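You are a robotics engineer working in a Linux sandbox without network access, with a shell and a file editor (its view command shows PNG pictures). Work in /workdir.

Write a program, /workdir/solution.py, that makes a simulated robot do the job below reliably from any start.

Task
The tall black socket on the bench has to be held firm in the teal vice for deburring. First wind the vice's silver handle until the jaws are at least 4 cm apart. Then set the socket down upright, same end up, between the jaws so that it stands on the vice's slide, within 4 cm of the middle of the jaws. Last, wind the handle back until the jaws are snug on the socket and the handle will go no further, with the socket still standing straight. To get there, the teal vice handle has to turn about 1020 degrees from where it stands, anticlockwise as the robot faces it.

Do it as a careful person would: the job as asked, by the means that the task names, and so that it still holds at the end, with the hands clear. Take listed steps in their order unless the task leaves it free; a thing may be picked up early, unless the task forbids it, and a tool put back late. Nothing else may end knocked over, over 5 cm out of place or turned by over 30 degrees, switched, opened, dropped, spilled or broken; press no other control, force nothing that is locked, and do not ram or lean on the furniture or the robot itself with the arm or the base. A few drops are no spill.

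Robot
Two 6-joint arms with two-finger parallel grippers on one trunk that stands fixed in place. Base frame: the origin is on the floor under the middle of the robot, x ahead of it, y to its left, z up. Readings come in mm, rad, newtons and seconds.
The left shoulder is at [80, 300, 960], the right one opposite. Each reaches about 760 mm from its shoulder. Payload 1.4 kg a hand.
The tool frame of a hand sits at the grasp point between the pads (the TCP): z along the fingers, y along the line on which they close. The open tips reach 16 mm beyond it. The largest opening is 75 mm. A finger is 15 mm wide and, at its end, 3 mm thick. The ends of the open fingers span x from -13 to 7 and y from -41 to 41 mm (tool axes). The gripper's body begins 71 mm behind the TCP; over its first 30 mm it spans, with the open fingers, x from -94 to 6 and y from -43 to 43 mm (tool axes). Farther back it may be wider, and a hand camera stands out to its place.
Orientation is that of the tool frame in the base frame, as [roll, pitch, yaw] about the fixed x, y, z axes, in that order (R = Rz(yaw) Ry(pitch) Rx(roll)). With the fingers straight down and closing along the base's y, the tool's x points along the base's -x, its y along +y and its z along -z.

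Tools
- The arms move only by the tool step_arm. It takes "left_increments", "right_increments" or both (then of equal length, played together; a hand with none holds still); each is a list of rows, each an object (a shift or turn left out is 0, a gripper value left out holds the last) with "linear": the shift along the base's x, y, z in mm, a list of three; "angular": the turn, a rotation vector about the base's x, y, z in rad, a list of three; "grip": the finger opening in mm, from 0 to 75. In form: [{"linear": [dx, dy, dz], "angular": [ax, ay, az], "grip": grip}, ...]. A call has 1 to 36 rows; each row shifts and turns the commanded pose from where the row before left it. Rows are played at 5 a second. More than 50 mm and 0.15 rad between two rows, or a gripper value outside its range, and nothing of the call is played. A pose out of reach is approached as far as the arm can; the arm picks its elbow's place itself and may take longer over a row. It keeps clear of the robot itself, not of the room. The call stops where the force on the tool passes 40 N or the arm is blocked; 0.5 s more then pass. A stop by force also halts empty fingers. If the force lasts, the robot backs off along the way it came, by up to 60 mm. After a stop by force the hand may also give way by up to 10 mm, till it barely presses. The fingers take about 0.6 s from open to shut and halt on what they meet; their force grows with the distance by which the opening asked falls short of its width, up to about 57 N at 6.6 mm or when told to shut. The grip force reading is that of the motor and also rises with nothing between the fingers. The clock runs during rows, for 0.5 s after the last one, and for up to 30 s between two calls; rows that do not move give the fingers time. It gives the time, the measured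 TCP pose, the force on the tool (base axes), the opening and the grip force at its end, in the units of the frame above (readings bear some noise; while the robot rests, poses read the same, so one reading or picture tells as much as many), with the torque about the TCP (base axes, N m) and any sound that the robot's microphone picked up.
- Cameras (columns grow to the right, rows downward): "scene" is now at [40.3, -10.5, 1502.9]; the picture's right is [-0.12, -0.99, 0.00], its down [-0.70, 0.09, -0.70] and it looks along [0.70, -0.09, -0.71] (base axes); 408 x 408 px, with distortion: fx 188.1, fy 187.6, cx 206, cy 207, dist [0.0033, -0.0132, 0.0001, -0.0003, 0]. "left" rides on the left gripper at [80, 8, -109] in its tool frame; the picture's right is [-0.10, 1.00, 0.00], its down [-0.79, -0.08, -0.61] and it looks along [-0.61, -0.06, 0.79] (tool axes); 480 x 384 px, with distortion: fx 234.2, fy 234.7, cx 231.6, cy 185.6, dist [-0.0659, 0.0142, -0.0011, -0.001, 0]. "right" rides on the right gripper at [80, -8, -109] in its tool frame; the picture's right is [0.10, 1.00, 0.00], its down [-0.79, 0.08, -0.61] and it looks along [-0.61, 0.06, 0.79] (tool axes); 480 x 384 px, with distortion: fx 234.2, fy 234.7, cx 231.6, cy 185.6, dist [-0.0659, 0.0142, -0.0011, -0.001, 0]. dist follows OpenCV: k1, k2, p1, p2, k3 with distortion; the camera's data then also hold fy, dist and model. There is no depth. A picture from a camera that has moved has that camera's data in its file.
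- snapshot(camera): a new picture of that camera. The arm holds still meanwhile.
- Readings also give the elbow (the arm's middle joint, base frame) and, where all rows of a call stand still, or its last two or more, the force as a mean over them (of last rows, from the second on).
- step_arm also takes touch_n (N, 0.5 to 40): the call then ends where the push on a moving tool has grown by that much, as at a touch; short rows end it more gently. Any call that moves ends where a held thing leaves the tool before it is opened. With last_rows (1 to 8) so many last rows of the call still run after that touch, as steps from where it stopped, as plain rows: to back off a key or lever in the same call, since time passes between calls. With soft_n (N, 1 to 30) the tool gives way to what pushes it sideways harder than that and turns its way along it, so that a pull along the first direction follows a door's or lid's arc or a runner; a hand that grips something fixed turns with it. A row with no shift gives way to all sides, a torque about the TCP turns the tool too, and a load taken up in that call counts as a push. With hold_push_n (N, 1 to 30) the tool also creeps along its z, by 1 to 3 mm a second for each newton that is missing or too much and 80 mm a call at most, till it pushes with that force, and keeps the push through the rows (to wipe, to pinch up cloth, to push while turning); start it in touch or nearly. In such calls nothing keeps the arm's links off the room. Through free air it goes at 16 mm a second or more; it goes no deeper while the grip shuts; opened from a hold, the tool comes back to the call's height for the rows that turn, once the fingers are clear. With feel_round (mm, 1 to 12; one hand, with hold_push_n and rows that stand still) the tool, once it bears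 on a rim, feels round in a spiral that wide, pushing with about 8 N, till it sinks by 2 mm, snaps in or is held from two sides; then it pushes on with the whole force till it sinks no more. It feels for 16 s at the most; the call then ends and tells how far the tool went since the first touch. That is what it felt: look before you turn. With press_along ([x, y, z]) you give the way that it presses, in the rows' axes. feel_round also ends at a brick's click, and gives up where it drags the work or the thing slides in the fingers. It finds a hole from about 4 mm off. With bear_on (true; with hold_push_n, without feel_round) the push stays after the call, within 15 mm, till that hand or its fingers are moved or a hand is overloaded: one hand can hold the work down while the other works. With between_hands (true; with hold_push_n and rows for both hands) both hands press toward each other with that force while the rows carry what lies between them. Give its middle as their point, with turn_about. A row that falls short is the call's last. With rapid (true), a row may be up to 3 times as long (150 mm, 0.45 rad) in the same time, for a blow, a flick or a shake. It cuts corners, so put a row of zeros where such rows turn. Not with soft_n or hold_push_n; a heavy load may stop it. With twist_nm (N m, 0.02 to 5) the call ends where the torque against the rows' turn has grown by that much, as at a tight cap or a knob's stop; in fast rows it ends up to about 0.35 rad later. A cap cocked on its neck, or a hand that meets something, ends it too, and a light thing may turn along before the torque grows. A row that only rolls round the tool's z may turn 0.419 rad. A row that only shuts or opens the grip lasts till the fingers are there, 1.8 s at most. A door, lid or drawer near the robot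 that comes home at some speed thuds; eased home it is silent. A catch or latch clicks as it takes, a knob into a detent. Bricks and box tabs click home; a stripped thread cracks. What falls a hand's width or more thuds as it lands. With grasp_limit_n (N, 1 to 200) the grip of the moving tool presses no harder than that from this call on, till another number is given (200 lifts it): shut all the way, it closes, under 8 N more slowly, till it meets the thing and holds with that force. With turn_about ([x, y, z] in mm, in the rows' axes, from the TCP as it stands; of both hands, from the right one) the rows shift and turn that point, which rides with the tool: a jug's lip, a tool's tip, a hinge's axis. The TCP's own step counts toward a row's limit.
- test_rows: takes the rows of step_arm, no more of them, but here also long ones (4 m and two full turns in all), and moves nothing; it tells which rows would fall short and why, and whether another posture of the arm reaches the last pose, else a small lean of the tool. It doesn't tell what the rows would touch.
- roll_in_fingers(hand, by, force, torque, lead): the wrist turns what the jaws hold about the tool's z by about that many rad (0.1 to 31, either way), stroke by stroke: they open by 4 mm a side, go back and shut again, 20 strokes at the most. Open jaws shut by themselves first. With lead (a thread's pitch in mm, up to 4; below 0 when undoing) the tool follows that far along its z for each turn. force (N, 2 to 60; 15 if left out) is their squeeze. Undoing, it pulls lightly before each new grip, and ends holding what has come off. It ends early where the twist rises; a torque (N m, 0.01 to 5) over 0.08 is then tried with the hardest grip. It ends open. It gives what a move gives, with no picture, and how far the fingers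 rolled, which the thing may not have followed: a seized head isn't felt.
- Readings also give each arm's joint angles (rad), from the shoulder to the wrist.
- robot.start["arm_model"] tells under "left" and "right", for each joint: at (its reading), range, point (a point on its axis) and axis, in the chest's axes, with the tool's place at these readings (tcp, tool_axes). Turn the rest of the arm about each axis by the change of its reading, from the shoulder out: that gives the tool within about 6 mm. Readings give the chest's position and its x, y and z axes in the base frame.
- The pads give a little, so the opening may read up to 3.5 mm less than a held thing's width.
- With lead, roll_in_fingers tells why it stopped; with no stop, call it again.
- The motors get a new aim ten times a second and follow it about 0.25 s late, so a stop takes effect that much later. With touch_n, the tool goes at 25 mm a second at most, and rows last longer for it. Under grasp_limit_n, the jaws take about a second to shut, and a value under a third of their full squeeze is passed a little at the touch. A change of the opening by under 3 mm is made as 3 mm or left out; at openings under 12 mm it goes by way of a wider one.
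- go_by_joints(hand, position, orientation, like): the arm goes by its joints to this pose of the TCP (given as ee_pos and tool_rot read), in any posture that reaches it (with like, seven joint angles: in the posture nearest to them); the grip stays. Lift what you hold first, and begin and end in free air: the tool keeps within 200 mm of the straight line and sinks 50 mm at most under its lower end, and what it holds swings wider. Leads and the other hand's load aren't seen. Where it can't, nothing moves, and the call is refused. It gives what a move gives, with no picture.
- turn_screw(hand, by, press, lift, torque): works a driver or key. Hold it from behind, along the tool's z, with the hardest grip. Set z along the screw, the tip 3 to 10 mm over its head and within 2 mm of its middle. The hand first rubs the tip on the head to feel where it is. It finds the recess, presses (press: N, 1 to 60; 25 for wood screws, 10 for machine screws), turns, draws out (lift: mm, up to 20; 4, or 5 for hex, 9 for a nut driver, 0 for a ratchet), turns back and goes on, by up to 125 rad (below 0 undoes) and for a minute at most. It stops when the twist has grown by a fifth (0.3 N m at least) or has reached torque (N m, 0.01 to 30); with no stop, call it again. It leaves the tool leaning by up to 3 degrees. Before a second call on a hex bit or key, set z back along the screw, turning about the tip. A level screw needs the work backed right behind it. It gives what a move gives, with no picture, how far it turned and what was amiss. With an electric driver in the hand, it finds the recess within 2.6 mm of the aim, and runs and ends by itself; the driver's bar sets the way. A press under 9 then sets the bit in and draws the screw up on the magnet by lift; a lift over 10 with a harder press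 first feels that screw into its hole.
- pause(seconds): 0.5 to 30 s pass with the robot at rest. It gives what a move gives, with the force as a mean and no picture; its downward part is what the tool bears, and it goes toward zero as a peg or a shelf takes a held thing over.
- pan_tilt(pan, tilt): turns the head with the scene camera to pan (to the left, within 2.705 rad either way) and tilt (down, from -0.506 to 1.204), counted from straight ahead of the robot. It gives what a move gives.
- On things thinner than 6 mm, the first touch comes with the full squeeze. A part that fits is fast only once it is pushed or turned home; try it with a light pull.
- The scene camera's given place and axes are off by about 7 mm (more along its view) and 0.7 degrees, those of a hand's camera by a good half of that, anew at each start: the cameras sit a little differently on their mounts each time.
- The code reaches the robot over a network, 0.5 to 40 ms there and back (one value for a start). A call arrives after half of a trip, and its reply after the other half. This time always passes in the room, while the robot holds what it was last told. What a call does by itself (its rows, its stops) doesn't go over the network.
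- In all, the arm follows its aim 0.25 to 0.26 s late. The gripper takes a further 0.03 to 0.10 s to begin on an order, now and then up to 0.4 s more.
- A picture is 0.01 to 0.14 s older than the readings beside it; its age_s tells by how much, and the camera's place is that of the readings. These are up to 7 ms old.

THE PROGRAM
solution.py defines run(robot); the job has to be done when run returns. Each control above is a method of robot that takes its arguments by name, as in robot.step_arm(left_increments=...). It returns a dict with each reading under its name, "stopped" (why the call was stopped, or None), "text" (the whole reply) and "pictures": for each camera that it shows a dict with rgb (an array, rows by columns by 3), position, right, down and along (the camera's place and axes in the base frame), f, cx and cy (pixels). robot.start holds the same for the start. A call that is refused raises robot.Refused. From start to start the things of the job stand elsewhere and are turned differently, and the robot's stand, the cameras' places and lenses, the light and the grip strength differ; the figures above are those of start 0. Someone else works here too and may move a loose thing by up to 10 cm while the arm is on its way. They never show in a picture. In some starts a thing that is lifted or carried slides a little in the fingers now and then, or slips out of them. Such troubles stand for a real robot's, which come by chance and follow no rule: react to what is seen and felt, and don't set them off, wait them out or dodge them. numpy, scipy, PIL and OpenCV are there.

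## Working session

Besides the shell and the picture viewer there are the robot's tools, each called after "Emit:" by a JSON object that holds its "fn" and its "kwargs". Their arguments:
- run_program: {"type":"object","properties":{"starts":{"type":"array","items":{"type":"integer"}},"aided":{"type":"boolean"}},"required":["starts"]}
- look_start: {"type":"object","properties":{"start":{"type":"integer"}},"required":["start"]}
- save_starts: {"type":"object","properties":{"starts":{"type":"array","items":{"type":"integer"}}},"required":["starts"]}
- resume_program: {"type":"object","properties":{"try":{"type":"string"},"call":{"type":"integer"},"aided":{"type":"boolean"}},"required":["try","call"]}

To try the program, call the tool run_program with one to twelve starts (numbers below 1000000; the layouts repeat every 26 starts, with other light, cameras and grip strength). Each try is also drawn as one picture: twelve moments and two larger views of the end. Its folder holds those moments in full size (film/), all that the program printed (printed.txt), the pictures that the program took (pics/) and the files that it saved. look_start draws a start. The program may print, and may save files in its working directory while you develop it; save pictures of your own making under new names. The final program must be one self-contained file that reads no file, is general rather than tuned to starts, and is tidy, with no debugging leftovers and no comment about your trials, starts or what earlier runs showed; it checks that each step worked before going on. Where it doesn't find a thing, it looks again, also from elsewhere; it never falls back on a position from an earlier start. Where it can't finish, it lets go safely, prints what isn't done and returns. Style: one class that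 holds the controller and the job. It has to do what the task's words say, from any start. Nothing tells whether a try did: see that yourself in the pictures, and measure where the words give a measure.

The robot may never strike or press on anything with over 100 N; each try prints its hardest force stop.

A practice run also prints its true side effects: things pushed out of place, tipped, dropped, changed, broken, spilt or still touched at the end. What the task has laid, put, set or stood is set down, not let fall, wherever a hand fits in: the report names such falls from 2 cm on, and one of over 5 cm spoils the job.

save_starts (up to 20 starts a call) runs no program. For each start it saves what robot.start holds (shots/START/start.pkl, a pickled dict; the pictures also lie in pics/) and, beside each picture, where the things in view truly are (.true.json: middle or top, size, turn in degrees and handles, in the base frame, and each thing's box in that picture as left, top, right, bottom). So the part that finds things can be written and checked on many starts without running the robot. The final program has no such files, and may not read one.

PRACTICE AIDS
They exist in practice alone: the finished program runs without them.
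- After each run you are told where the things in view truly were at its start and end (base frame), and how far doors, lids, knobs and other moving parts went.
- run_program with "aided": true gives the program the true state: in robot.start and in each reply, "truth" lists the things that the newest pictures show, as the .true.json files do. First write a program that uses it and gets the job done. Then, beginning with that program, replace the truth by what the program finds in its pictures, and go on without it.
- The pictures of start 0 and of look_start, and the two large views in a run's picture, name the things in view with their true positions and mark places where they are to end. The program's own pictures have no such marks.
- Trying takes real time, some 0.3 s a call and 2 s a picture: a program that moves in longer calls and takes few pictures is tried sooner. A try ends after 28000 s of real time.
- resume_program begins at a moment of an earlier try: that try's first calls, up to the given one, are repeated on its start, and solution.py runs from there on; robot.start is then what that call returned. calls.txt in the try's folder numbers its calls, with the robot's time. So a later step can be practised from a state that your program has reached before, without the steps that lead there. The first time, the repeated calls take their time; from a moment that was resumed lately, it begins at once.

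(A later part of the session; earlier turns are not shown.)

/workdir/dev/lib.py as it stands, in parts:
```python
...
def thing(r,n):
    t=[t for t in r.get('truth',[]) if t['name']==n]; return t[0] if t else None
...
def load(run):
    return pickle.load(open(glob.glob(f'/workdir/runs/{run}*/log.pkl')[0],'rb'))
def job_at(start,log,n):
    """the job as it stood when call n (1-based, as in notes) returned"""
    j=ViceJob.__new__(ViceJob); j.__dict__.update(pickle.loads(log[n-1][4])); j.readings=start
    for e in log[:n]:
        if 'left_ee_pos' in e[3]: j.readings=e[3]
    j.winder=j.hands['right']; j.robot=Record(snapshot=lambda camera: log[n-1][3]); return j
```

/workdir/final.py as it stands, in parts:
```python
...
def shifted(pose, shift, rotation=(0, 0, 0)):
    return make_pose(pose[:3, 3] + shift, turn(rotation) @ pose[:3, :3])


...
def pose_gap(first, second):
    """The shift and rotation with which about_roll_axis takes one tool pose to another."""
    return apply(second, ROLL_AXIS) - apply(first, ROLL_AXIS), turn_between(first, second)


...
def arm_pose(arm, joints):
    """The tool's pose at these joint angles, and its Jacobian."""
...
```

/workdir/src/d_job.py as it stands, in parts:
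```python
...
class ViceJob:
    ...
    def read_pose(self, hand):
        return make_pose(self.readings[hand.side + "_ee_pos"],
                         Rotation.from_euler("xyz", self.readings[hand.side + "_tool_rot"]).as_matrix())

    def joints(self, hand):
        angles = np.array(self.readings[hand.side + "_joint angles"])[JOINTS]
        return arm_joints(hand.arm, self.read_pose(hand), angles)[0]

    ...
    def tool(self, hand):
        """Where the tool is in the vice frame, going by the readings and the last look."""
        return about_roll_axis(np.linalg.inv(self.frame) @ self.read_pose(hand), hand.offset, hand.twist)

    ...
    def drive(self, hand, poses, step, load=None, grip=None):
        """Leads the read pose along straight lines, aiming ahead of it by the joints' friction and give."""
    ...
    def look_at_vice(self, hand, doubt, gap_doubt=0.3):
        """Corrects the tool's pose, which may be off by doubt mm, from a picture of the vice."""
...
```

```bash
cd /workdir && cat >> dev/lib.py <<'E'
def origin(start):
    H=thing(start,'teal vice handle'); return np.array([H['pivot'][0]+110,H['pivot'][1],840.])
def relook(run,side):
    """(n, tag, joints, true tool pose in base frame, load, share, job)"""
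    start,log=load(run); O=origin(start); out=[]
    for n,(name,tag,k,r,st) in enumerate(log,1):
        if name=='snapshot' and k['camera']==side and 'look_at_vice' in tag:
            j=job_at(start,log,n); h=j.hands[side]; H=thing(r,'teal vice handle')
            f=j.look_at_vice(h,12 if h.located else 25) if 'insert' not in tag else j.look_at_vice(h,6)
            if f: out.append(Record(n=n,tag=tag,q=j.joints(h),T=shifted(j.tool(h),O),load=h.load,share=f.share,h=h,j=j,read=j.read_pose(h),drive=h.drive))
    return out
E
cat > dev/k1.py <<'E'
from lib import *
from scipy.optimize import least_squares
for run,side in (('010_start2','right'),('010_start0','right'),('010_start0','left')):
    L=relook(run,side); pickle.dump(L and [(l.n,l.tag,l.q,l.T,l.load,l.drive) for l in L],open(f'/tmp/{run}{side}.pkl','wb'))
    def res(p,l):
        P=arm_pose(l.h.arm,l.q+p[:6]*.02)[0]; s,w=pose_gap(P,l.T); return np.r_[s-p[6:9],np.degrees(w)]
    r=least_squares(lambda p:np.r_[np.concatenate([res(p,l)*[1,1,1,3,3,3] for l in L]),p[:6]*.5,p[6:]*.5],np.zeros(9),loss='soft_l1')
    print(run,side,'dq mrad',r.x[:6]*20,r.x[6:])
    for l in L: print(f'{l.n:4d} {l.tag.split("/")[1][:8]:8s} {l.share:.2f}',l.q,'raw',res(np.zeros(9),l).round(1),'res',res(r.x,l).round(1),l.drive.round())
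E
python3 dev/k1.py
```

```text
010_start2 right dq mrad [ -5.84  12.43   4.75 -23.8    0.12  15.8 ] [-6.98 -0.05  6.21]
   3 look_at_ 0.85 [ 0.69 -0.    2.31 -0.29  1.84  0.13] raw [-4.  -1.6  4.4  1.1  0.1 -0.9] res [ 0.1 -0.4  0.6  0.1  0.1 -0.2] [ 1.  1.  1. -1.  1. -1.]
   6 wind     0.84 [ 0.95  0.94  1.81 -1.18  2.49  1.54] raw [-7.5 -2.8  2.3  1.4 -0.5  0. ] res [-1.7  1.1  0.1  0.2 -0.3  0.4] [-1.  1. -1.  1. -1.  1.]
  17 wind     0.81 [ 0.95  0.93  1.8  -1.16  2.51  1.56] raw [-6.  -4.   2.2  1.3 -0.6 -0.2] res [-0.3 -0.2  0.1  0.1 -0.4  0.1] [ 1.  1. -1. -1. -1.  1.]
  28 wind     0.81 [ 0.96  0.92  1.82 -1.15  2.52  1.56] raw [-5.7 -4.   1.6  1.3 -0.6 -0.1] res [-0.  -0.2 -0.5  0.1 -0.4  0.2] [ 1. -1.  1. -1. -1.  1.]
  39 wind     0.82 [ 0.97  0.91  1.83 -1.16  2.52  1.57] raw [-5.5 -4.1  1.9  1.3 -0.7 -0.2] res [ 0.2 -0.3 -0.3  0.1 -0.5  0.2] [ 1. -1.  0. -1. -1.  1.]
  50 wind     0.81 [ 0.97  0.93  1.82 -1.18  2.52  1.56] raw [-5.5 -4.   1.9  1.3 -0.7 -0.2] res [ 0.2 -0.1 -0.3  0.1 -0.5  0.1] [ 1.  1. -1. -1. -1.  1.]
  61 wind     0.81 [ 0.97  0.92  1.84 -1.19  2.52  1.56] raw [-5.4 -3.8  2.1  1.3 -0.6 -0.2] res [ 0.3 -0.  -0.2  0.1 -0.4  0.1] [ 1.  1. -0. -1. -1.  1.]
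  72 wind     0.82 [ 0.98  0.92  1.86 -1.19  2.53  1.56] raw [-5.6 -3.9  2.2  1.4 -0.6 -0.2] res [ 0.1 -0.1 -0.   0.2 -0.4  0.1] [ 1.  1.  1. -1. -1.  1.]
  83 leave_ha 0.86 [ 0.7  -0.01  2.31 -0.28  1.85  0.11] raw [-5.   0.7  4.5  0.9  0.3 -0.5] res [-1.   1.8  0.7 -0.1  0.3  0.2] [-1. -1. -1.  1. -1. -1.]
  87 overview 0.83 [ 0.68 -0.01  2.36 -0.33  1.84  0.11] raw [-3.7 -1.2  4.1  1.  -0.  -0.9] res [ 0.5  0.   0.1 -0.  -0.  -0.2] [ 1.  1. -1. -1.  1. -1.]
 105 insert   0.84 [ 0.38  0.56  1.37  0.08  1.38 -0.1 ] raw [-3.6 -2.3  1.   0.7  0.3 -0.9] res [-0.8  0.1 -0.6 -0.2  0.2 -0.2] [ 1.  1. -1.  1. -1. -1.]
 110 insert   0.85 [ 0.43  0.64  1.24  0.12  1.43 -0.07] raw [-4.4 -2.  -0.7  0.9  0.2 -0.9] res [-1.8  0.2 -2.1  0.   0.1 -0.2] [-0. -1. -1. -0.  1. -1.]
 114 insert   0.88 [ 0.5   0.74  1.06  0.21  1.49 -0.04] raw [-4.6 -1.7  0.1  0.8 -0.1 -0.9] res [-2.3  0.3 -1.  -0.1 -0.3 -0.2] [ 1.  1. -1.  1.  1.  1.]
 121 insert   0.85 [ 0.58  0.9   0.77  0.35  1.56 -0.  ] raw [-3.9 -1.2 -1.   0.6 -0.1 -0.7] res [-1.9  0.4 -1.8 -0.3 -0.3  0. ] [ 0. -1.  1. -1. -1.  0.]
 130 overview 0.85 [ 0.67 -0.04  2.33 -0.28  1.83  0.11] raw [-3.7 -1.3  4.4  0.8  0.1 -0.8] res [ 0.4 -0.1  0.5 -0.2  0.1 -0.1] [ 1. -1.  1. -1.  1.  1.]
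 133 overview 0.83 [ 0.68 -0.02  2.36 -0.33  1.84  0.11] raw [-3.  -1.   3.9  0.9 -0.2 -0.8] res [ 1.2  0.2 -0.1 -0.1 -0.2 -0.1] [ 1.  1.  1. -1.  1.  1.]
 136 wind     0.87 [ 1.    0.92  1.87 -1.21  2.55 -1.6 ] raw [-6.3 -2.9  3.1  1.2 -0.1 -0.3] res [-0.6  0.9  0.8 -0.   0.1  0. ] [-1.  1. -1.  1. -1. -1.]
 146 wind     0.87 [ 0.98  0.91  1.83 -1.17  2.56 -1.58] raw [-4.3 -4.8  2.4  1.1 -0.2 -0.5] res [ 1.3 -1.   0.2 -0.1  0.1 -0.2] [ 1. -1. -1.  1.  1. -1.]
 157 wind     0.84 [ 0.98  0.92  1.83 -1.16  2.55 -1.58] raw [-4.5 -4.5  2.7  1.1 -0.1 -0.5] res [ 1.1 -0.7  0.6 -0.1  0.1 -0.1] [ 1. -0. -1.  1.  1. -1.]
 168 wind     0.85 [ 0.97  0.92  1.82 -1.15  2.54 -1.58] raw [-4.7 -4.   2.7  1.1 -0.  -0.5] res [ 0.9 -0.2  0.6 -0.1  0.2 -0.1] [ 1. -1. -1.  1.  1. -1.]
 187 wind     0.85 [ 0.96  0.93  1.82 -1.17  2.53 -1.59] raw [-4.6 -4.7  2.3  1.1 -0.1 -0.5] res [ 1.1 -0.8  0.1 -0.1  0.1 -0.2] [ 1. -1. -1.  1.  1. -1.]
 221 wind     0.87 [ 0.96  0.92  1.8  -1.14  2.53 -1.58] raw [-4.4 -4.6  2.1  1.1 -0.3 -0.5] res [ 1.2 -0.8  0.  -0.1 -0.  -0.2] [ 1. -1. -1.  1.  1. -1.]
 239 leave_ha 0.86 [ 0.69 -0.01  2.31 -0.29  1.83  0.1 ] raw [-5.6 -0.3  5.   1.   0.4 -0.5] res [-1.5  0.8  1.2 -0.   0.4  0.2] [-1. -1. -1.  1. -1. -1.]
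010_start0 right dq mrad [-16.46  19.29  -7.11 -19.1  -31.87   5.15] [-9.91 -0.41  6.9 ]
   3 look_at_ 0.84 [ 0.51  0.28  2.02 -0.3   1.7   0.06] raw [-4.9 -1.7  4.4  0.9  0.2  0.6] res [-0.5 -0.3  0.4 -0.2  0.  -0. ] [ 1.  1. -1. -1.  1. -1.]
   6 wind     0.82 [ 0.79  1.13  1.38 -0.94  2.36  1.55] raw [-5.8 -1.5  1.4  0.8 -0.7  1.3] res [-2.1  2.4  0.1  0.2 -0.4  0.4] [-1.  1. -1.  1. -1.  1.]
  17 wind     0.81 [ 0.8   1.1   1.41 -0.93  2.38  1.57] raw [-4.  -3.8  1.   0.7 -0.9  1.1] res [-0.4 -0.1 -0.3  0.2 -0.6  0.2] [ 1. -0.  1. -1. -1.  1.]
  28 wind     0.82 [ 0.81  1.09  1.43 -0.93  2.4   1.57] raw [-3.9 -3.7  0.5  0.7 -1.   1.1] res [-0.4 -0.1 -0.8  0.1 -0.7  0.2] [ 1. -1.  1.  0. -0.  1.]
  40 wind     0.82 [ 0.81  1.08  1.44 -0.93  2.39  1.57] raw [-4.1 -3.   0.8  0.7 -0.9  1.2] res [-0.6  0.5 -0.6  0.1 -0.6  0.3] [ 1.  0. -0. -1. -1.  1.]
  51 wind     0.80 [ 0.81  1.08  1.46 -0.95  2.39  1.57] raw [-3.1 -3.7  0.7  0.7 -0.8  1. ] res [ 0.4 -0.2 -0.7  0.1 -0.5  0.1] [ 1. -1.  1. -1. -1.  1.]
  63 wind     0.83 [ 0.82  1.07  1.48 -0.97  2.39  1.56] raw [-3.5 -3.6  0.6  0.7 -0.9  1. ] res [ 0.  -0.2 -0.8  0.1 -0.6  0.1] [ 1. -1.  1. -1. -1.  1.]
  74 wind     0.81 [ 0.82  1.07  1.48 -0.96  2.39  1.57] raw [-3.3 -3.6  0.9  0.8 -0.9  1. ] res [ 0.3 -0.3 -0.5  0.2 -0.7  0.1] [ 1.  1. -1. -1. -1.  1.]
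  85 leave_ha 0.83 [ 0.54  0.26  1.99 -0.25  1.72  0.06] raw [-5.2  0.4  3.9  1.   0.3  0.8] res [-1.   1.6 -0.1 -0.1  0.2  0.2] [-1. -1. -1.  1. -1. -1.]
  89 overview 0.77 [ 0.52  0.28  1.99 -0.28  1.71  0.05] raw [-3.7 -1.1  4.4  0.9  0.2  0.4] res [ 0.5  0.3  0.5 -0.2  0.1 -0.2] [ 1.  1. -1. -1. -1. -1.]
 168 overview 0.80 [ 0.53  0.27  2.02 -0.3   1.72  0.05] raw [-4.  -1.4  4.3  0.9  0.2  0.4] res [ 0.3 -0.1  0.3 -0.2  0.1 -0.2] [ 1.  1. -1. -1. -1. -1.]
 171 wind     0.79 [ 0.83  1.09  1.48 -1.    2.4  -1.58] raw [-4.9 -1.9  2.1  0.5  0.1  0.9] res [-1.2  1.5  0.6 -0.   0.4  0. ] [-1.  1. -1.  1. -1. -1.]
 181 wind     0.83 [ 0.82  1.08  1.47 -0.98  2.42 -1.58] raw [-2.9 -4.4  1.5  0.5  0.1  0.6] res [ 0.7 -0.9  0.1 -0.1  0.4 -0.3] [ 1. -1. -0.  1.  1. -1.]
 192 wind     0.84 [ 0.82  1.08  1.46 -0.96  2.41 -1.58] raw [-2.9 -4.5  1.6  0.6  0.2  0.7] res [ 0.7 -1.1  0.3 -0.   0.5 -0.2] [ 1. -1.  1.  1.  1. -1.]
 203 wind     0.86 [ 0.82  1.09  1.44 -0.96  2.41 -1.58] raw [-2.7 -4.1  2.   0.5  0.1  0.6] res [ 0.8 -0.6  0.6 -0.   0.3 -0.3] [ 1. -0. -0.  1.  1. -1.]
 222 wind     0.85 [ 0.81  1.09  1.43 -0.95  2.4  -1.58] raw [-2.6 -4.4  1.7  0.5  0.2  0.6] res [ 0.9 -0.8  0.3 -0.1  0.5 -0.2] [ 1. -1. -0.  1.  1. -1.]
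 256 wind     0.85 [ 0.81  1.1   1.41 -0.94  2.4  -1.58] raw [-3.1 -4.2  1.4  0.4  0.1  0.6] res [ 0.4 -0.6  0.1 -0.2  0.4 -0.2] [ 1. -1. -0.  1.  1. -1.]
 274 leave_ha 0.84 [ 0.55  0.27  1.99 -0.27  1.72  0.06] raw [-5.2  0.6  4.9  0.9  0.5  0.8] res [-1.   1.8  1.  -0.2  0.4  0.2] [-1. -1.  1.  1. -1. -1.]
010_start0 left dq mrad [-24.5   25.02 -13.63 -60.43 -57.08 -21.83] [-19.99  -1.9    7.48]
 112 overview 0.82 [ 0.15  0.13  2.2  -0.33  1.36 -0.1 ] raw [-11.3   0.2  16.9  -0.5  -3.2  -2. ] res [-0.3  0.5  1.3  0.2 -0.1  0.1] [ 1.  1. -1. -1. -1. -1.]
 136 insert   0.65 [ 0.13  0.83  1.01  0.1   1.42 -0.05] raw [-13.9  -1.3  12.9  -0.1  -3.1  -2. ] res [-2.1 -6.1  1.7  0.2 -0.1  0.1] [-1.  1. -1.  1. -1. -1.]
 141 insert   0.77 [ 0.18  0.85  0.97  0.11  1.46 -0.02] raw [-14.    3.9  10.9  -0.6  -2.7  -2.5] res [-2.6 -0.6 -0.2 -0.2  0.3 -0.5] [ 0.  1.  1. -1. -1. -1.]
 146 insert   0.89 [0.27 0.93 0.81 0.21 1.55 0.01] raw [-9.5  4.5  8.6 -0.6 -2.9 -2.2] res [ 0.8  0.7 -1.9  0.1 -0.1 -0.1] [ 1.  1. -1.  1.  1.  1.]
 155 insert   0.70 [0.34 1.09 0.44 0.49 1.61 0.02] raw [ 5.2  8.7  4.  -1.5 -2.1  0.7] res [14.4  5.8 -5.4 -0.4  0.5  2.8] [ 1.  1.  1. -1. -1. -1.]
 164 overview 0.84 [ 0.17  0.15  2.12 -0.23  1.39 -0.08] raw [-10.3  -2.7  16.7  -0.6  -3.   -2.1] res [-0.  -2.3  1.6  0.1 -0.1  0. ] [-1. -1.  1. -1. -1. -1.]
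```

```bash
cd /workdir && ls && wc -l src/*.py && cat build.sh && cat src/a_head.py src/b_geometry.py
```

```text
__pycache__
build.sh
dev
final.py
m1.png
m2.png
pics
runs
shots
solution.py
src
start0
   49 src/a_head.py
  179 src/b_geometry.py
  299 src/c_vision.py
  470 src/d_job.py
  997 total
#!/bin/sh
cd /workdir; cat src/a_head.py src/b_geometry.py src/c_vision.py src/d_job.py > final.py
if [ "$1" = final ]; then cp final.py solution.py; else cat final.py dev/logger.py $1 > solution.py; fi
python3 -m py_compile solution.py && wc -l solution.py
"""Clamp the tall black socket in the teal bench vice.

The vice is found with the head camera. From then on every approach is corrected from a
hand camera's picture, into which a solid model of the vice or of the socket is fitted.

Lengths are in mm and poses are 4 x 4 matrices. The vice frame has its origin on the bench
under the middle of the fixed jaw's face, x pointing away from the handle and z up.
"""
from itertools import permutations, product
from types import SimpleNamespace as Record

import cv2
import numpy as np
from scipy.spatial import ConvexHull
from scipy.spatial.transform import Rotation
from scipy.stats import theilslopes

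X, Y, Z = np.eye(3)
DEG = np.pi / 180
SIDES = {"left": 1, "right": -1}

# The vice and the socket.
JAW_TOP, JAW_HALF_WIDTH, SLIDE_TOP = 164.5, 60.0, 97.0
SCREW_HEIGHT, BAR_X = 75.0, -86.5
GAP_PER_RAD = 6.0 / (2 * np.pi)
OPENING_TURN, WIDE_GAP = 1020 * DEG, 44.0
SOCKET_RADIUS, SOCKET_LENGTH, SOCKET_WEIGHT = 17.4, 75.0, 3.0

# The arms: the six joints that move, their lag from friction (rad) and their give (rad per N m).
JOINTS = [0, 1, 3, 4, 5, 6]
FRICTION = np.array([1.5, 13.5, 9.0, 10.0, 8.0, 4.5]) / 1000
GIVE = np.array([0.0135, 0.0135, 0.013, 0.095, 0.095, 0.095])
LEAST_ELBOW = 0.5
ROLL_AXIS = np.array([-44.0, 0.0, 0.0])
PARKED = np.array([-0.5, -0.1, 1.7, 1.1, 1.57, 0.0])
REACHING = np.array([0.0, 0.8, 1.3, 0.0, 1.57, 0.0])
REACH_MARGIN = 15.0

# Working the handle and gripping the socket.
STAND_OFF, BAR_OPENING, WIDEST_ROLL, TIGHT_LAG = 40.0, 40.0, 105 * DEG, 7 * DEG
GRIP_LENGTH = 17.0

# A finger as its camera sees it, in the tool frame, with y counted from the pad.
FINGER = np.array([(7, 21.7, -44), (7, 17.5, -34), (7, 13.3, -24), (7, 8.85, -14), (7, 6.05, -4),
                   (7, 4.5, 6), (7, 2.5, 16), (7, 0, 16), (-4, 0, 17.2), (-15, 0, 4.8),
                   (-30, 0, -18), (-45, 0, -41), (-60, 0, -51)]) - (0.3, 0.3, 2.1)

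# Pixels by which a dark thing's outline lies inside its true one.
BLUR = 0.3


# ---------------------------------------------------------------- geometry

def turn(vector):
    return cv2.Rodrigues(np.asarray(vector, float))[0]


def turn_between(first, second):
    """The rotation vector that takes the orientation of one pose to that of another."""
    return Rotation.from_matrix(second[:3, :3] @ first[:3, :3].T).as_rotvec()


def make_pose(position, axes):
    pose = np.eye(4)
    pose[:3, :3], pose[:3, 3] = axes, position
    return pose


def shifted(pose, shift, rotation=(0, 0, 0)):
    return make_pose(pose[:3, 3] + shift, turn(rotation) @ pose[:3, :3])


def apply(pose, points):
    return np.asarray(points, float) @ pose[:3, :3].T + pose[:3, 3]


def unit(vectors):
    return vectors / (np.linalg.norm(vectors, axis=-1, keepdims=True) + 1e-12)


def hand_axes(heading, pitch, roll=0.0):
    """Tool axes for fingers that point along a heading, pitched down, with the camera below."""
    return turn(Z * heading) @ turn(Y * pitch) @ turn(X * roll) @ np.array([-Z, Y, X]).T


def solid(kind, corners, moves=False):
    """A convex solid: its bounding planes, its edges and the normals beside each edge."""
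    corners = np.array(corners, float)
    hull = ConvexHull(corners)
    planes = hull.equations
    edges = np.array([(*np.delete(hull.simplices[face], k), face, other)
                      for face, others in enumerate(hull.neighbors) for k, other in enumerate(others)
                      if other > face and planes[face, :3] @ planes[other, :3] < 0.9999])
    distinct = np.unique(planes.round(3), axis=0, return_index=True)[1]
    return Record(kind=kind, moves=moves, corners=corners, planes=planes[distinct],
                  edges=corners[edges[:, :2]], normals=planes[edges[:, 2:], :3])


def prism(profile, half_width):
    return np.array([(x, y, z) for x, z in profile for y in (-half_width, half_width)])


def block(x0, x1, half_width, z0, z1):
    return prism(product((x0, x1), (z0, z1)), half_width)


def rod(start, end, radius, across, sides=16):
    angles = np.arange(sides) * 2 * np.pi / sides
    other = np.cross(unit(np.subtract(end, start)), across)
    ring = radius * (np.outer(np.cos(angles), across) + np.outer(np.sin(angles), other))
    return np.vstack([ring + start, ring + end])


def bar_direction(angle):
    """Along the handle's bar; the angle grows clockwise, from 0 with the bar upright."""
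    return turn(X * angle) @ -Z


def vice_solids(gap, angle=None, bench_edge=None):
    """The vice, with the handle's bar and the bench where these are known."""
    hub = Z * SCREW_HEIGHT
    moving = [("teal", prism([(-63, 48), (-63, 109.6), (-33.4, JAW_TOP), (-11.2, JAW_TOP), (-11.2, 48)], 40)),
              ("steel", block(-11.2, -3, JAW_HALF_WIDTH, 135, JAW_TOP)),
              ("handle", rod(hub - 98 * X, hub - 63 * X, 14, Z))]
    if angle is not None:
        half = 69 * bar_direction(angle)
        moving.append(("handle", rod(hub + BAR_X * X - half, hub + BAR_X * X + half, 6, X, 8)))
    fixed = [("dark", block(-11.2 - gap, 12, 21, 47.3, SLIDE_TOP - 0.5)),
             ("steel", block(1.2, 7.6, JAW_HALF_WIDTH, 135, JAW_TOP)),
             ("teal", prism([(7.6, 44), (7.6, JAW_TOP), (35, JAW_TOP), (57.7, 126), (57.7, 44)], 44.8)),
             ("teal", block(9, 113.5, 44.8, 44, 126)),
             ("teal", block(57.7, 128.5, 44.8, 99, 126)),
             ("teal", block(-8.4, 122, 39, 24.5, 38)),
             ("teal", rod((39.2, 0, 0), (39.2, 0, 18), 74.5, X))]
    if bench_edge is not None:
        fixed.append(("bench", block(bench_edge, 600, 1000, -400, -0.5)))
    return ([solid(kind, corners - gap * X, True) for kind, corners in moving]
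            + [solid(kind, corners) for kind, corners in fixed])


def ray_depths(solids, eye, rays):
    """For each solid and each ray, how many of the ray's lengths it takes to meet the solid."""
    depths = []
    for body in solids:
        slope = rays @ body.planes[:, :3].T + 1e-12
        meet = -(body.planes[:, :3] @ eye + body.planes[:, 3]) / slope
        enter = np.where(slope < 0, meet, -np.inf).max(-1)
        leave = np.where(slope > 0, meet, np.inf).min(-1)
        depths.append(np.where((enter < leave) & (enter > 0), enter, np.inf))
    return np.array(depths)


def clearance(solids, points):
    return min((points @ body.planes[:, :3].T + body.planes[:, 3]).max(-1).min() for body in solids)


def socket_outline(middles, axes, eye, shift=0.0):
    """Points round the outline of sockets as seen from the eye: two flanks, two ends, 8 points each."""
    middles, axes = middles[..., None, :], axes[..., None, :]
    height = ((eye - middles) * axes).sum(-1, keepdims=True)
    level = eye - middles - height * axes
    toward, aside = unit(level), unit(np.cross(axes, level))
    graze = np.arccos(np.clip(SOCKET_RADIUS / np.linalg.norm(level, axis=-1, keepdims=True), 0, 1))
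    steps = np.linspace(-0.85, 0.85, 8)[:, None] + shift
    half = SOCKET_LENGTH / 2
    pieces = []
    for sign in (1, -1):
        arc = np.where(sign * height > half, np.pi + steps * (np.pi - graze), -steps * graze) * sign
        for angle, along in ((sign * graze, sign * steps * half), (arc, sign * half)):
            pieces.append(middles + along * axes + SOCKET_RADIUS * (np.cos(angle) * toward + np.sin(angle) * aside))
    return np.concatenate(pieces, axis=-2)


def about_roll_axis(pose, shift, rotation):
    """A tool pose, turned about the wrist's roll axis where that passes the pads, and shifted."""
    axes = turn(rotation) @ pose[:3, :3]
    return make_pose(apply(pose, ROLL_AXIS) + shift - axes @ ROLL_AXIS, axes)


def pose_gap(first, second):
    """The shift and rotation with which about_roll_axis takes one tool pose to another."""
    return apply(second, ROLL_AXIS) - apply(first, ROLL_AXIS), turn_between(first, second)


def poses_between(first, second, step, angle, least=1):
    shift, rotation = pose_gap(first, second)
    count = int(max(np.linalg.norm(shift) // step + 1, np.linalg.norm(rotation) // angle + 1, least))
    return [about_roll_axis(first, shift * part, rotation * part) for part in np.arange(1, count + 1) / count]


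def arm_pose(arm, joints):
    """The tool's pose at these joint angles, and its Jacobian."""
    link, axes, points = np.eye(4), [], []
    for axis, point, angle in zip(arm.axes, arm.points, joints - arm.rest):
        axes.append(link[:3, :3] @ axis)
        points.append(apply(link, point))
        rotation = turn(axis * angle)
        link = link @ make_pose(point - rotation @ point, rotation)
    pose = link @ arm.tool
    return pose, np.c_[np.cross(axes, pose[:3, 3] - np.array(points)), axes].T


def arm_joints(arm, pose, joints, least_elbow=0.2):
    """The joint angles near these that come closest to a pose, and by how many mm they miss it."""
    scale = np.array([1, 1, 1, 200, 200, 200.0])
    low, high = arm.limits.T + ((0.05,), (-0.05,))
    low[2] = least_elbow
    joints = np.clip(joints, low, high)
    for _ in range(40):
        reached, jacobian = arm_pose(arm, joints)
        miss = np.r_[pose[:3, 3] - reached[:3, 3], turn_between(reached, pose)] * scale
        slopes = jacobian.T * scale
        pull = slopes @ miss
        slopes[((joints <= low) & (pull < 0)) | ((joints >= high) & (pull > 0))] = 0
        change = np.linalg.solve(slopes @ slopes.T + 50 * np.eye(6), slopes @ miss)
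        if np.abs(change).max() < 1e-4:
            break
        joints = np.clip(joints + change * min(1, 0.4 / np.abs(change).max()), low, high)
    return joints, np.linalg.norm(miss)


def hand_points(opening, side):
    """Points on the parts of a hand that hang lowest: the fingers' lower edges, and body and camera."""
    edge = np.array([np.interp(np.arange(-44, 17, 2), FINGER[:7, 2], FINGER[:7, k]) for k in range(3)]).T
    edge = np.vstack([edge * (1, part, 1) for part in (0, 0.5, 1)]) + Y * opening / 2
    body = list(product([6], (-43, 0, 43), (-71, -101, -130))) + [(30, 0, -115), (55, 0, -112)]
    camera = np.array(list(product((-13, 13), repeat=3))) + (80, 8 * side, -109)
    return np.vstack([edge, edge * (1, -1, 1)]), np.vstack([body, camera])
```

```bash
cd /workdir && cat src/d_job.py
```

```text
# ---------------------------------------------------------------- the job

class ViceJob:
    """Opens the vice, stands the socket in it and winds it tight."""

    def __init__(self, robot):
        self.robot, self.readings = robot, robot.start
        self.hands = {side: self.make_hand(side) for side in SIDES}
        self.winder = self.hands["right"]
        self.frame = self.bench_edge = None
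        self.gap, self.gap_looks = None, 0
        self.bar = self.first_bar = None
        self.to_do = ["open the vice", "stand the socket in the vice", "tighten the vice"]

    def make_hand(self, side):
        model, chest = self.readings["arm_model"][side], np.array(self.readings["chest position"])
        arm = Record(rest=np.array(model["at"])[JOINTS], axes=unit(np.array(model["axis"])[JOINTS]),
                     points=np.array(model["point"])[JOINTS] + chest, limits=np.array(model["range"])[JOINTS],
                     tool=make_pose(model["tcp"] + chest,
                                    Rotation.from_matrix(np.transpose(model["tool_axes"])).as_matrix()))
        hand = Record(side=side, sign=SIDES[side], arm=arm, drive=np.zeros(6), trim=np.zeros(6), load=0.0,
                      offset=np.zeros(3), twist=np.zeros(3), located=False, parked=False, held=None)
        hand.aim = self.read_pose(hand)
        view = make_view(self.readings["pictures"][side])
        nominal = np.linalg.inv(hand.aim) @ view.pose
        mount, share = fit_mount(view, nominal, self.width(hand))
        hand.mount = mount if share > 0.4 else nominal
        return hand

    # ------------------------------------------------------------ readings and motion

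    def read_pose(self, hand):
        return make_pose(self.readings[hand.side + "_ee_pos"],
                         Rotation.from_euler("xyz", self.readings[hand.side + "_tool_rot"]).as_matrix())

    def joints(self, hand):
        angles = np.array(self.readings[hand.side + "_joint angles"])[JOINTS]
        return arm_joints(hand.arm, self.read_pose(hand), angles)[0]

    def width(self, hand):
        return self.readings[hand.side + "_grip_width"]

    def tool(self, hand):
        """Where the tool is in the vice frame, going by the readings and the last look."""
        return about_roll_axis(np.linalg.inv(self.frame) @ self.read_pose(hand), hand.offset, hand.twist)

    def as_read(self, hand, pose):
        return self.frame @ about_roll_axis(pose, -hand.offset, -hand.twist)

    def play(self, hand, rows):
        """Plays rows; tells whether they all ran."""
        for first in range(0, len(rows), 36):
            self.readings = self.robot.step_arm(**{hand.side + "_increments": rows[first:first + 36]})
            if self.readings["stopped"] or "out of reach" in self.readings["text"]:
                hand.aim = self.read_pose(hand)
                return False
        return True

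    def drive(self, hand, poses, step, load=None, grip=None):
        """Leads the read pose along straight lines, aiming ahead of it by the joints' friction and give."""
        path, joints, rows = [self.read_pose(hand)], self.joints(hand), []
        for pose in poses:
            path += poses_between(path[-1], pose, step, step / 220, 1 if load is None else 4)
        for pose, hand.load in zip(path[1:], np.linspace(hand.load, hand.load if load is None else load,
                                                         len(path))[1:]):
            before, joints = joints, arm_joints(hand.arm, pose, joints)[0]
            hand.drive = np.clip(hand.drive + (joints - before) / 0.001, -1, 1)
            lever = pose[:3, :3] @ hand.held.middle if hand.held else np.zeros(3)
            torques = hand.load * np.r_[Z, np.cross(lever, Z)] @ arm_pose(hand.arm, joints)[1] / 1000
            lead = joints + FRICTION * hand.drive + hand.trim + GIVE * torques
            goal = arm_pose(hand.arm, np.clip(lead, *(hand.arm.limits.T + ((0.01,), (-0.01,)))))[0]
            for aim in poses_between(hand.aim, goal, 42, 0.148):
                rows.append({"linear": (aim - hand.aim)[:3, 3].tolist(),
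                             "angular": turn_between(hand.aim, aim).tolist()})
                hand.aim = aim
        if grip is not None:
            rows[0]["grip"] = float(grip)
        hand.goal, hand.parked = joints, False
        return self.play(hand, rows + [{}, {}])

    def move(self, hand, *poses, step=28, grip=None, within=None):
        """Moves through free air by way of these poses, and settles within so many mm of the last."""
        poses = [self.as_read(hand, pose) for pose in poses]
        for _ in range(4):
            if not self.drive(hand, poses, step, grip=grip):
                return False
            hand.trim = np.clip(hand.trim + 0.7 * (hand.goal - self.joints(hand)), -0.035, 0.035)
            miss = self.read_pose(hand) - arm_pose(hand.arm, hand.goal)[0]
            if within is None or np.linalg.norm(miss[:3, 3]) < within:
                break
            poses, grip = poses[-1:], None
        return True

    def press(self, hand, pose, step=28, load=None, grip=None):
        """Moves while the hand, or what it holds, touches something."""
        return self.drive(hand, [self.as_read(hand, pose)], step, load, grip)

    def set_grip(self, hand, opening):
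        self.play(hand, [{"grip": float(opening)}, {}, {}])

    def park(self, hand):
        if not hand.parked:
            self.drive(hand, [arm_pose(hand.arm, PARKED)[0]], 28)
            hand.parked = True

    # ------------------------------------------------------------ looking

    def scene_view(self):
        return make_view(self.robot.snapshot(camera="scene")["pictures"]["scene"])

    def survey(self):
        """Finds the vice and the bench with the head camera, turning the head if need be."""
        found = find_vice(make_view(self.readings["pictures"]["scene"]))
        for pan, tilt in ((0.0, 0.75), (0.5, 0.75), (-0.5, 0.75), (0.0, 0.5), (0.0, 1.0)):
            if found:
                break
            for hand in self.hands.values():
                self.park(hand)
            self.robot.pan_tilt(pan=pan, tilt=tilt)
            found = find_vice(self.scene_view())
        if not found:
            raise RuntimeError("the vice was not found")
        self.frame, self.gap, self.bench_edge = found.frame, found.gap, found.bench_edge

    def shapes(self, gap=None):
        return vice_solids(self.gap if gap is None else gap, self.bar, self.bench_edge)

    def hand_view(self, hand):
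        view = make_view(self.robot.snapshot(camera=hand.side)["pictures"][hand.side])
        blind_to_gripper(view, hand.mount, self.width(hand))
        return view

    def look_at_vice(self, hand, doubt, gap_doubt=0.3):
        """Corrects the tool's pose, which may be off by doubt mm, from a picture of the vice."""
        view = self.hand_view(hand)
        if hand.held:
            self.follow_held(hand, view)
        fit = fit_vice(view, self.tool(hand) @ hand.mount, self.gap, self.shapes,
                       [doubt] * 3 + [min(doubt / 250, 0.05)] * 3 + [gap_doubt], search=4 * int(doubt) * (doubt > 5))
        if fit.share < 0.55:
            return None
        hand.offset, hand.twist = pose_gap(np.linalg.inv(self.frame) @ self.read_pose(hand),
                                           fit.camera @ np.linalg.inv(hand.mount))
        hand.located, fit.view = True, view
        return fit

    def look_at_handle(self, hand, doubt):
        """As look_at_vice, and also measures the jaws' gap and, where it shows, the angle of the bar."""
        fit = self.look_at_vice(hand, doubt, 3.0)
        if not fit:
            return False
        angle, merit = fit_bar(fit.view, fit.camera, fit.gap, np.arange(-90, 90, 2) * DEG + (self.bar or 0.0))
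        if merit > 0.7:
            if self.bar is None:
                self.bar = self.first_bar = angle
            self.note_bar(angle)
        self.gap_looks += 1
        self.gap += (fit.gap - self.gap) / self.gap_looks
        return self.bar is not None

    def note_bar(self, angle):
        self.gap -= (angle - self.bar) * GAP_PER_RAD
        self.bar = angle

    def overview(self, hand):
        """Takes a hand to a safe place in front of the vice and looks at it from there."""
        for other in self.hands.values():
            if other is not hand:
                self.park(other)
        for aside, height in ((130, 125), (170, 150), (90, 165)):
            self.move(hand, make_pose((-230, hand.sign * aside, height),
                                      hand_axes(-hand.sign * aside / 340, 24 * DEG)), grip=75)
            if self.look_at_handle(hand, 12 if hand.located else 25):
                return
        raise RuntimeError("the hand's camera does not show the vice")

    # ------------------------------------------------------------ the handle

    def bar_pose(self, roll, back):
        """The tool so many mm short of the bar, with the wrist's roll axis on the vice's screw."""
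        axes = hand_axes(0, 0, roll)
        return make_pose((BAR_X - self.gap - back, 0, SCREW_HEIGHT) - axes @ ROLL_AXIS, axes)

    def roll(self, hand):
        across = self.tool(hand)[:3, 0]
        return np.arctan2(across[1], -across[2])

    def face_handle(self, hand, roll):
        """Goes to the pose in front of the bar, rolling the way that the wrist allows."""
        rolls = np.linspace(self.roll(hand), roll, 3)[1:]
        return self.move(hand, *[self.bar_pose(angle, STAND_OFF) for angle in rolls])

    def wind(self, goal):
        """Winds the handle to this angle, stroke by stroke; tells whether it stuck before that."""
        hand, way, misses = self.winder, np.sign(goal - self.bar), 0
        self.move(hand, self.bar_pose(0, STAND_OFF + 15), grip=BAR_OPENING)
        while way * (goal - self.bar) > 7 * DEG:
            if misses > 3:
                raise RuntimeError("the handle could not be gripped")
            self.face_handle(hand, -way * np.pi / 2)
            if not self.look_at_handle(hand, 10):
                self.leave_handle()
                self.move(hand, self.bar_pose(0, STAND_OFF + 15), grip=BAR_OPENING)
            roll = way * ((way * self.bar + WIDEST_ROLL) % np.pi - WIDEST_ROLL)
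            self.face_handle(hand, roll)
            if self.move(hand, self.bar_pose(roll, 4), step=12):
                self.set_grip(hand, 0)
            gripped = 5 < self.width(hand) < 14
            stuck = gripped and self.stroke(hand, roll, way * min(way * (goal - self.bar), np.pi / 2 - way * roll))
            self.press(hand, self.tool(hand), grip=BAR_OPENING)
            self.set_grip(hand, BAR_OPENING)
            self.move(hand, self.bar_pose(self.roll(hand), STAND_OFF), step=12)
            if stuck:
                return True
            misses += not gripped
        return False

    def stroke(self, hand, roll, angle):
        """Turns the gripped bar, in short steps where the jaws near the socket; tells whether it stuck."""
        way, shut, start = np.sign(angle), self.width(hand), self.bar
        done = 0.0
        while done < abs(angle):
            careful = way > 0 and self.gap < 2 * SOCKET_RADIUS + 2.5
            done = min(done + (7 if careful else 61) * DEG, abs(angle))
            ran = self.press(hand, self.bar_pose(roll + way * done, 4))
            self.note_bar(start + self.roll(hand) - roll)
            if not ran or done - way * (self.bar - start) > TIGHT_LAG or self.width(hand) > shut + 2:
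                return True
        return False

    def open_vice(self):
        """Winds the jaws apart and leaves the bar upright, out of the way of the hand."""
        for _ in range(3):
            goal = min(self.first_bar - OPENING_TURN, self.bar - (WIDE_GAP - 1.5 - self.gap) / GAP_PER_RAD)
            goal = np.pi * np.floor(goal / np.pi + 0.05)
            if goal < self.bar - 10 * DEG:
                self.wind(goal)
                self.leave_handle()
            if self.gap > WIDE_GAP - 2 and abs(np.sin(self.bar)) < 0.25:
                return
        raise RuntimeError("the jaws do not open far enough")

    def leave_handle(self):
        self.move(self.winder, self.bar_pose(0, STAND_OFF + 15))
        self.overview(self.winder)

    # ------------------------------------------------------------ the socket

    def find_socket(self):
        """The middle of the socket where it stands on the bench, from the head camera."""
        spots = np.array([(x, y, SOCKET_LENGTH / 2) for x in np.arange(self.bench_edge + 5, 200, 4)
                          for y in np.arange(-460, 300, 4) if abs(y) > 60 and np.hypot(x - 39, y) > 90])
        for hand in self.hands.values():
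            self.park(hand)
        for _ in range(2):
            view = self.scene_view()
            camera = np.linalg.inv(self.frame) @ view.pose
            light = sample(view.light, project(view, camera, spots[:, None] + np.outer((-5, 5, 15, 25, 35), Z)))
            black = np.median(light, axis=1) < np.median(light) - 0.45
            if black.any():
                middle, _, merit = search_socket(view, camera, spots[black], Z)
                if merit > 0.65:
                    return middle
        raise RuntimeError("the socket is not standing on the bench")

    def slot(self):
        return np.array([-1 - self.gap / 2, 0, SLIDE_TOP + SOCKET_LENGTH / 2])

    def heading(self, hand, point):
        """The way from the arm's base to a point, along which it reaches farthest."""
        way = point - apply(np.linalg.inv(self.frame), hand.arm.points[0]) - hand.offset
        return np.arctan2(way[1], way[0])

    def grasp_pose(self, hand, middle, pitch):
        """The tool's pose with the pads on the top of an upright socket."""
        heading = self.heading(hand, middle)
        rise = SOCKET_LENGTH / 2 - GRIP_LENGTH + 7 / np.cos(pitch) + 4 * np.tan(pitch)
        return make_pose(middle + turn(Z * heading) @ (-4, 0, rise), hand_axes(heading, pitch))

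    def steepest_pitch(self, hand, *middles):
        """The steepest pitch at which the hand reaches the socket at all these places, or None."""
        shapes, joints = self.shapes(), REACHING
        parts = hand_points(75, hand.sign)[1]
        for pitch in np.arange(24, -1, -3) * DEG:
            for middle in middles:
                pose = self.grasp_pose(hand, middle, pitch)
                farther = self.as_read(hand, shifted(pose, REACH_MARGIN * pose[:3, 2]))
                if clearance(shapes, apply(pose, parts)) < 7:
                    break
                joints, miss = arm_joints(hand.arm, farther, joints, LEAST_ELBOW)
                if miss > 0.5:
                    break
            else:
                return pitch
        return None

    def plan(self, middle):
        """Which hand takes the socket, at what pitch, and to which spot on the bench if not into the vice."""
        plans = []
        for hand in self.hands.values():
            pitch = self.steepest_pitch(hand, self.slot(), middle)
            if pitch is not None:
                plans.append((pitch - 10 * DEG * (hand.sign * middle[1] < 0), hand, pitch, None))
        if not plans:
            for giver, taker in permutations(self.hands.values()):
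                for inward, aside in product((38, 60), (185, 160, 135)):
                    spot = np.array([self.bench_edge + inward, giver.sign * aside, SOCKET_LENGTH / 2])
                    pitch, next_pitch = self.steepest_pitch(giver, middle, spot), None
                    if pitch is not None:
                        next_pitch = self.steepest_pitch(taker, self.slot(), spot)
                    if next_pitch is not None:
                        plans.append((next_pitch + aside / 2000, giver, pitch, spot))
        if not plans:
            raise RuntimeError("the socket is out of reach")
        return max(plans, key=lambda plan: plan[0])[1:]

    def look_at_socket(self, hand, middle, doubt):
        """The standing socket within doubt mm of this place, as the hand's camera shows it."""
        view, camera = self.hand_view(hand), self.tool(hand) @ hand.mount
        level, upward = np.linspace(-doubt, doubt, 17), np.linspace(-14, 14, 9)
        middle, _, merit = search_socket(view, camera, middle + np.array(list(product(level, level, upward))), Z)
        fit = fit_socket(view, camera, middle, Z, [8, 8, 8, 0.02, 0.02, 0.02])
        return fit if merit > 0.55 and fit.share > 0.65 else None

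    def follow_held(self, hand, view):
        """Measures how the socket sits in the fingers, and hides it from the view."""
        held = hand.held
        slides = held.middle + np.outer(np.arange(-14, 5, 1.0), held.axis)
        middle, _, _ = search_socket(view, hand.mount, slides, held.axis, least_seen=12)
        fit = fit_socket(view, hand.mount, middle, held.axis, [2, 0.5, 2, 0.01, 0.02, 0.01])
        if fit.share > 0.6:
            held.middle, held.axis = fit.middle, fit.axis
        blind_to(view, hand.mount, socket_outline(held.middle, held.axis, hand.mount[:3, 3]))

    def holds_socket(self, hand):
        return abs(self.width(hand) - 2 * SOCKET_RADIUS + 1.5) < 3.5

    def pick(self, hand, middle, pitch):
        """Grips the socket and lifts it; tells whether it was there and is held."""
        def short_of(back):
            pose = self.grasp_pose(hand, middle, pitch)
            return shifted(pose, back * (0.3 * Z - turn(Z * self.heading(hand, middle)) @ X))

        self.move(hand, short_of(130), short_of(85), grip=75)
        for back, doubt in ((35, 32), (0, 14), (0, 10), (0, 10)):
            seen = self.look_at_socket(hand, middle, doubt)
            if not seen:
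                break
            middle = seen.middle
            if np.linalg.norm((short_of(0) - self.tool(hand))[:3, 3]) < 2:
                break
            if not self.move(hand, short_of(back), step=12, within=1.2):
                seen = None
                break
        if seen:
            to_tool = np.linalg.inv(self.tool(hand))
            top, axis = apply(to_tool, middle + seen.axis * SOCKET_LENGTH / 2), to_tool[:3, :3] @ seen.axis
            self.set_grip(hand, 0)
            if self.holds_socket(hand):
                axis = unit(axis * (1, 0, 1))
                hand.held = Record(middle=top * (1, 0, 1) - axis * SOCKET_LENGTH / 2, axis=axis, source=middle)
                self.press(hand, self.tool(hand), load=SOCKET_WEIGHT)
                self.move(hand, shifted(self.tool(hand), 25 * Z), step=8)
                return self.holds_socket(hand)
            self.set_grip(hand, 75)
        self.move(hand, short_of(130))
        return False

    def carry_pose(self, hand, middle, heading=None):
        """The tool's pose with the held socket upright at this place."""
        axis = hand.held.axis
        axes = hand_axes(self.heading(hand, middle) if heading is None else heading, np.arctan2(-axis[2], -axis[0]))
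        axes = turn(np.cross(axes @ axis, Z)) @ axes
        return make_pose(middle - axes @ hand.held.middle, axes)

    def carry(self, hand, *middles, heading=None, **options):
        ran = self.move(hand, *[self.carry_pose(hand, middle, heading) for middle in middles], **options)
        return ran and self.holds_socket(hand)

    def set_down(self, hand, middle, heading=None):
        """Lowers the socket until its weight is taken, lets go and draws the hand away."""
        pose = self.carry_pose(hand, middle, heading)
        self.press(hand, pose, step=3)
        self.press(hand, shifted(pose, -Z), load=0.0)
        for more in (4, 9):
            self.set_grip(hand, 2 * SOCKET_RADIUS + more)
        hand.held = None
        above = shifted(pose, 30 * Z - 10 * pose[:3, 2])
        self.move(hand, above, step=8)
        self.move(hand, shifted(above, -110 * pose[:3, 2] * (1, 1, 0)))

    def lowest_middle(self, hand, heading):
        """The middle of the held socket in the vice, as low as the slide and the jaws under the fingers let it."""
        middle, shapes = self.slot(), self.shapes()
        fingers = hand_points(2 * SOCKET_RADIUS, hand.sign)[0]
        while clearance(shapes, apply(self.carry_pose(hand, middle, heading), fingers)) < 0:
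            middle = middle + Z / 2
        return middle

    def insert(self, hand):
        """Brings the held socket between the jaws from the hand's own side and sets it down."""
        heading, source = self.heading(hand, self.slot()), hand.held.source

        def beside(distance):
            return self.lowest_middle(hand, heading) + (0, hand.sign * distance, 9)

        way = [beside(150)]
        if hand.sign * source[1] < 0:
            back = 70 * turn(Z * self.heading(hand, source)) @ X
            over = np.array([source[0] - back[0], source[1] - back[1], JAW_TOP + SOCKET_LENGTH / 2 + 25])
            way = [over, (over[0], hand.sign * 140, over[2]), beside(150)]
        if not self.carry(hand, *way) or not self.carry(hand, beside(120), heading=heading):
            return False
        if not any(self.look_at_vice(hand, doubt) for doubt in (12, 20)):
            return False
        for distance, doubt in ((90, 5), (48, 4), (0, None)):
            if not self.carry(hand, beside(distance), heading=heading, step=10, within=1.2):
                return False
            if doubt:
                self.look_at_vice(hand, doubt)
                if not self.carry(hand, beside(distance), heading=heading, within=1.2):
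                    return False
        self.look_at_vice(hand, 2)
        self.set_down(hand, self.lowest_middle(hand, heading), heading)
        self.hand_view(hand)
        return True

    def load_vice(self):
        for _ in range(8):
            middle = self.find_socket()
            hand, pitch, spot = self.plan(middle)
            for _ in self.hands:
                if hand.parked:
                    self.overview(hand)
                    hand, pitch, spot = self.plan(middle)
            if self.pick(hand, middle, pitch):
                if spot is None:
                    if self.insert(hand):
                        self.overview(hand)
                        self.scene_view()
                        return
                elif self.carry(hand, spot + 12 * Z, within=1.5):
                    self.set_down(hand, spot)
            if hand.held:
                raise RuntimeError("the socket was lost")
        raise RuntimeError("the socket could not be brought into the vice")

    def close_vice(self):
        self.overview(self.winder)
        self.wind(self.bar + (self.gap - 2 * SOCKET_RADIUS + 4) / GAP_PER_RAD)
        self.leave_handle()
        self.scene_view()

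    def run(self):
        try:
            self.survey()
            self.overview(self.winder)
            for step in (self.open_vice, self.load_vice, self.close_vice):
                step()
                self.to_do.pop(0)
        except (RuntimeError, self.robot.Refused) as trouble:
            print(f"Stopped because {trouble}. Not done: {'; '.join(self.to_do)}.")
        else:
            print("The socket stands clamped in the vice.")


def run(robot):
    ViceJob(robot).run()
```

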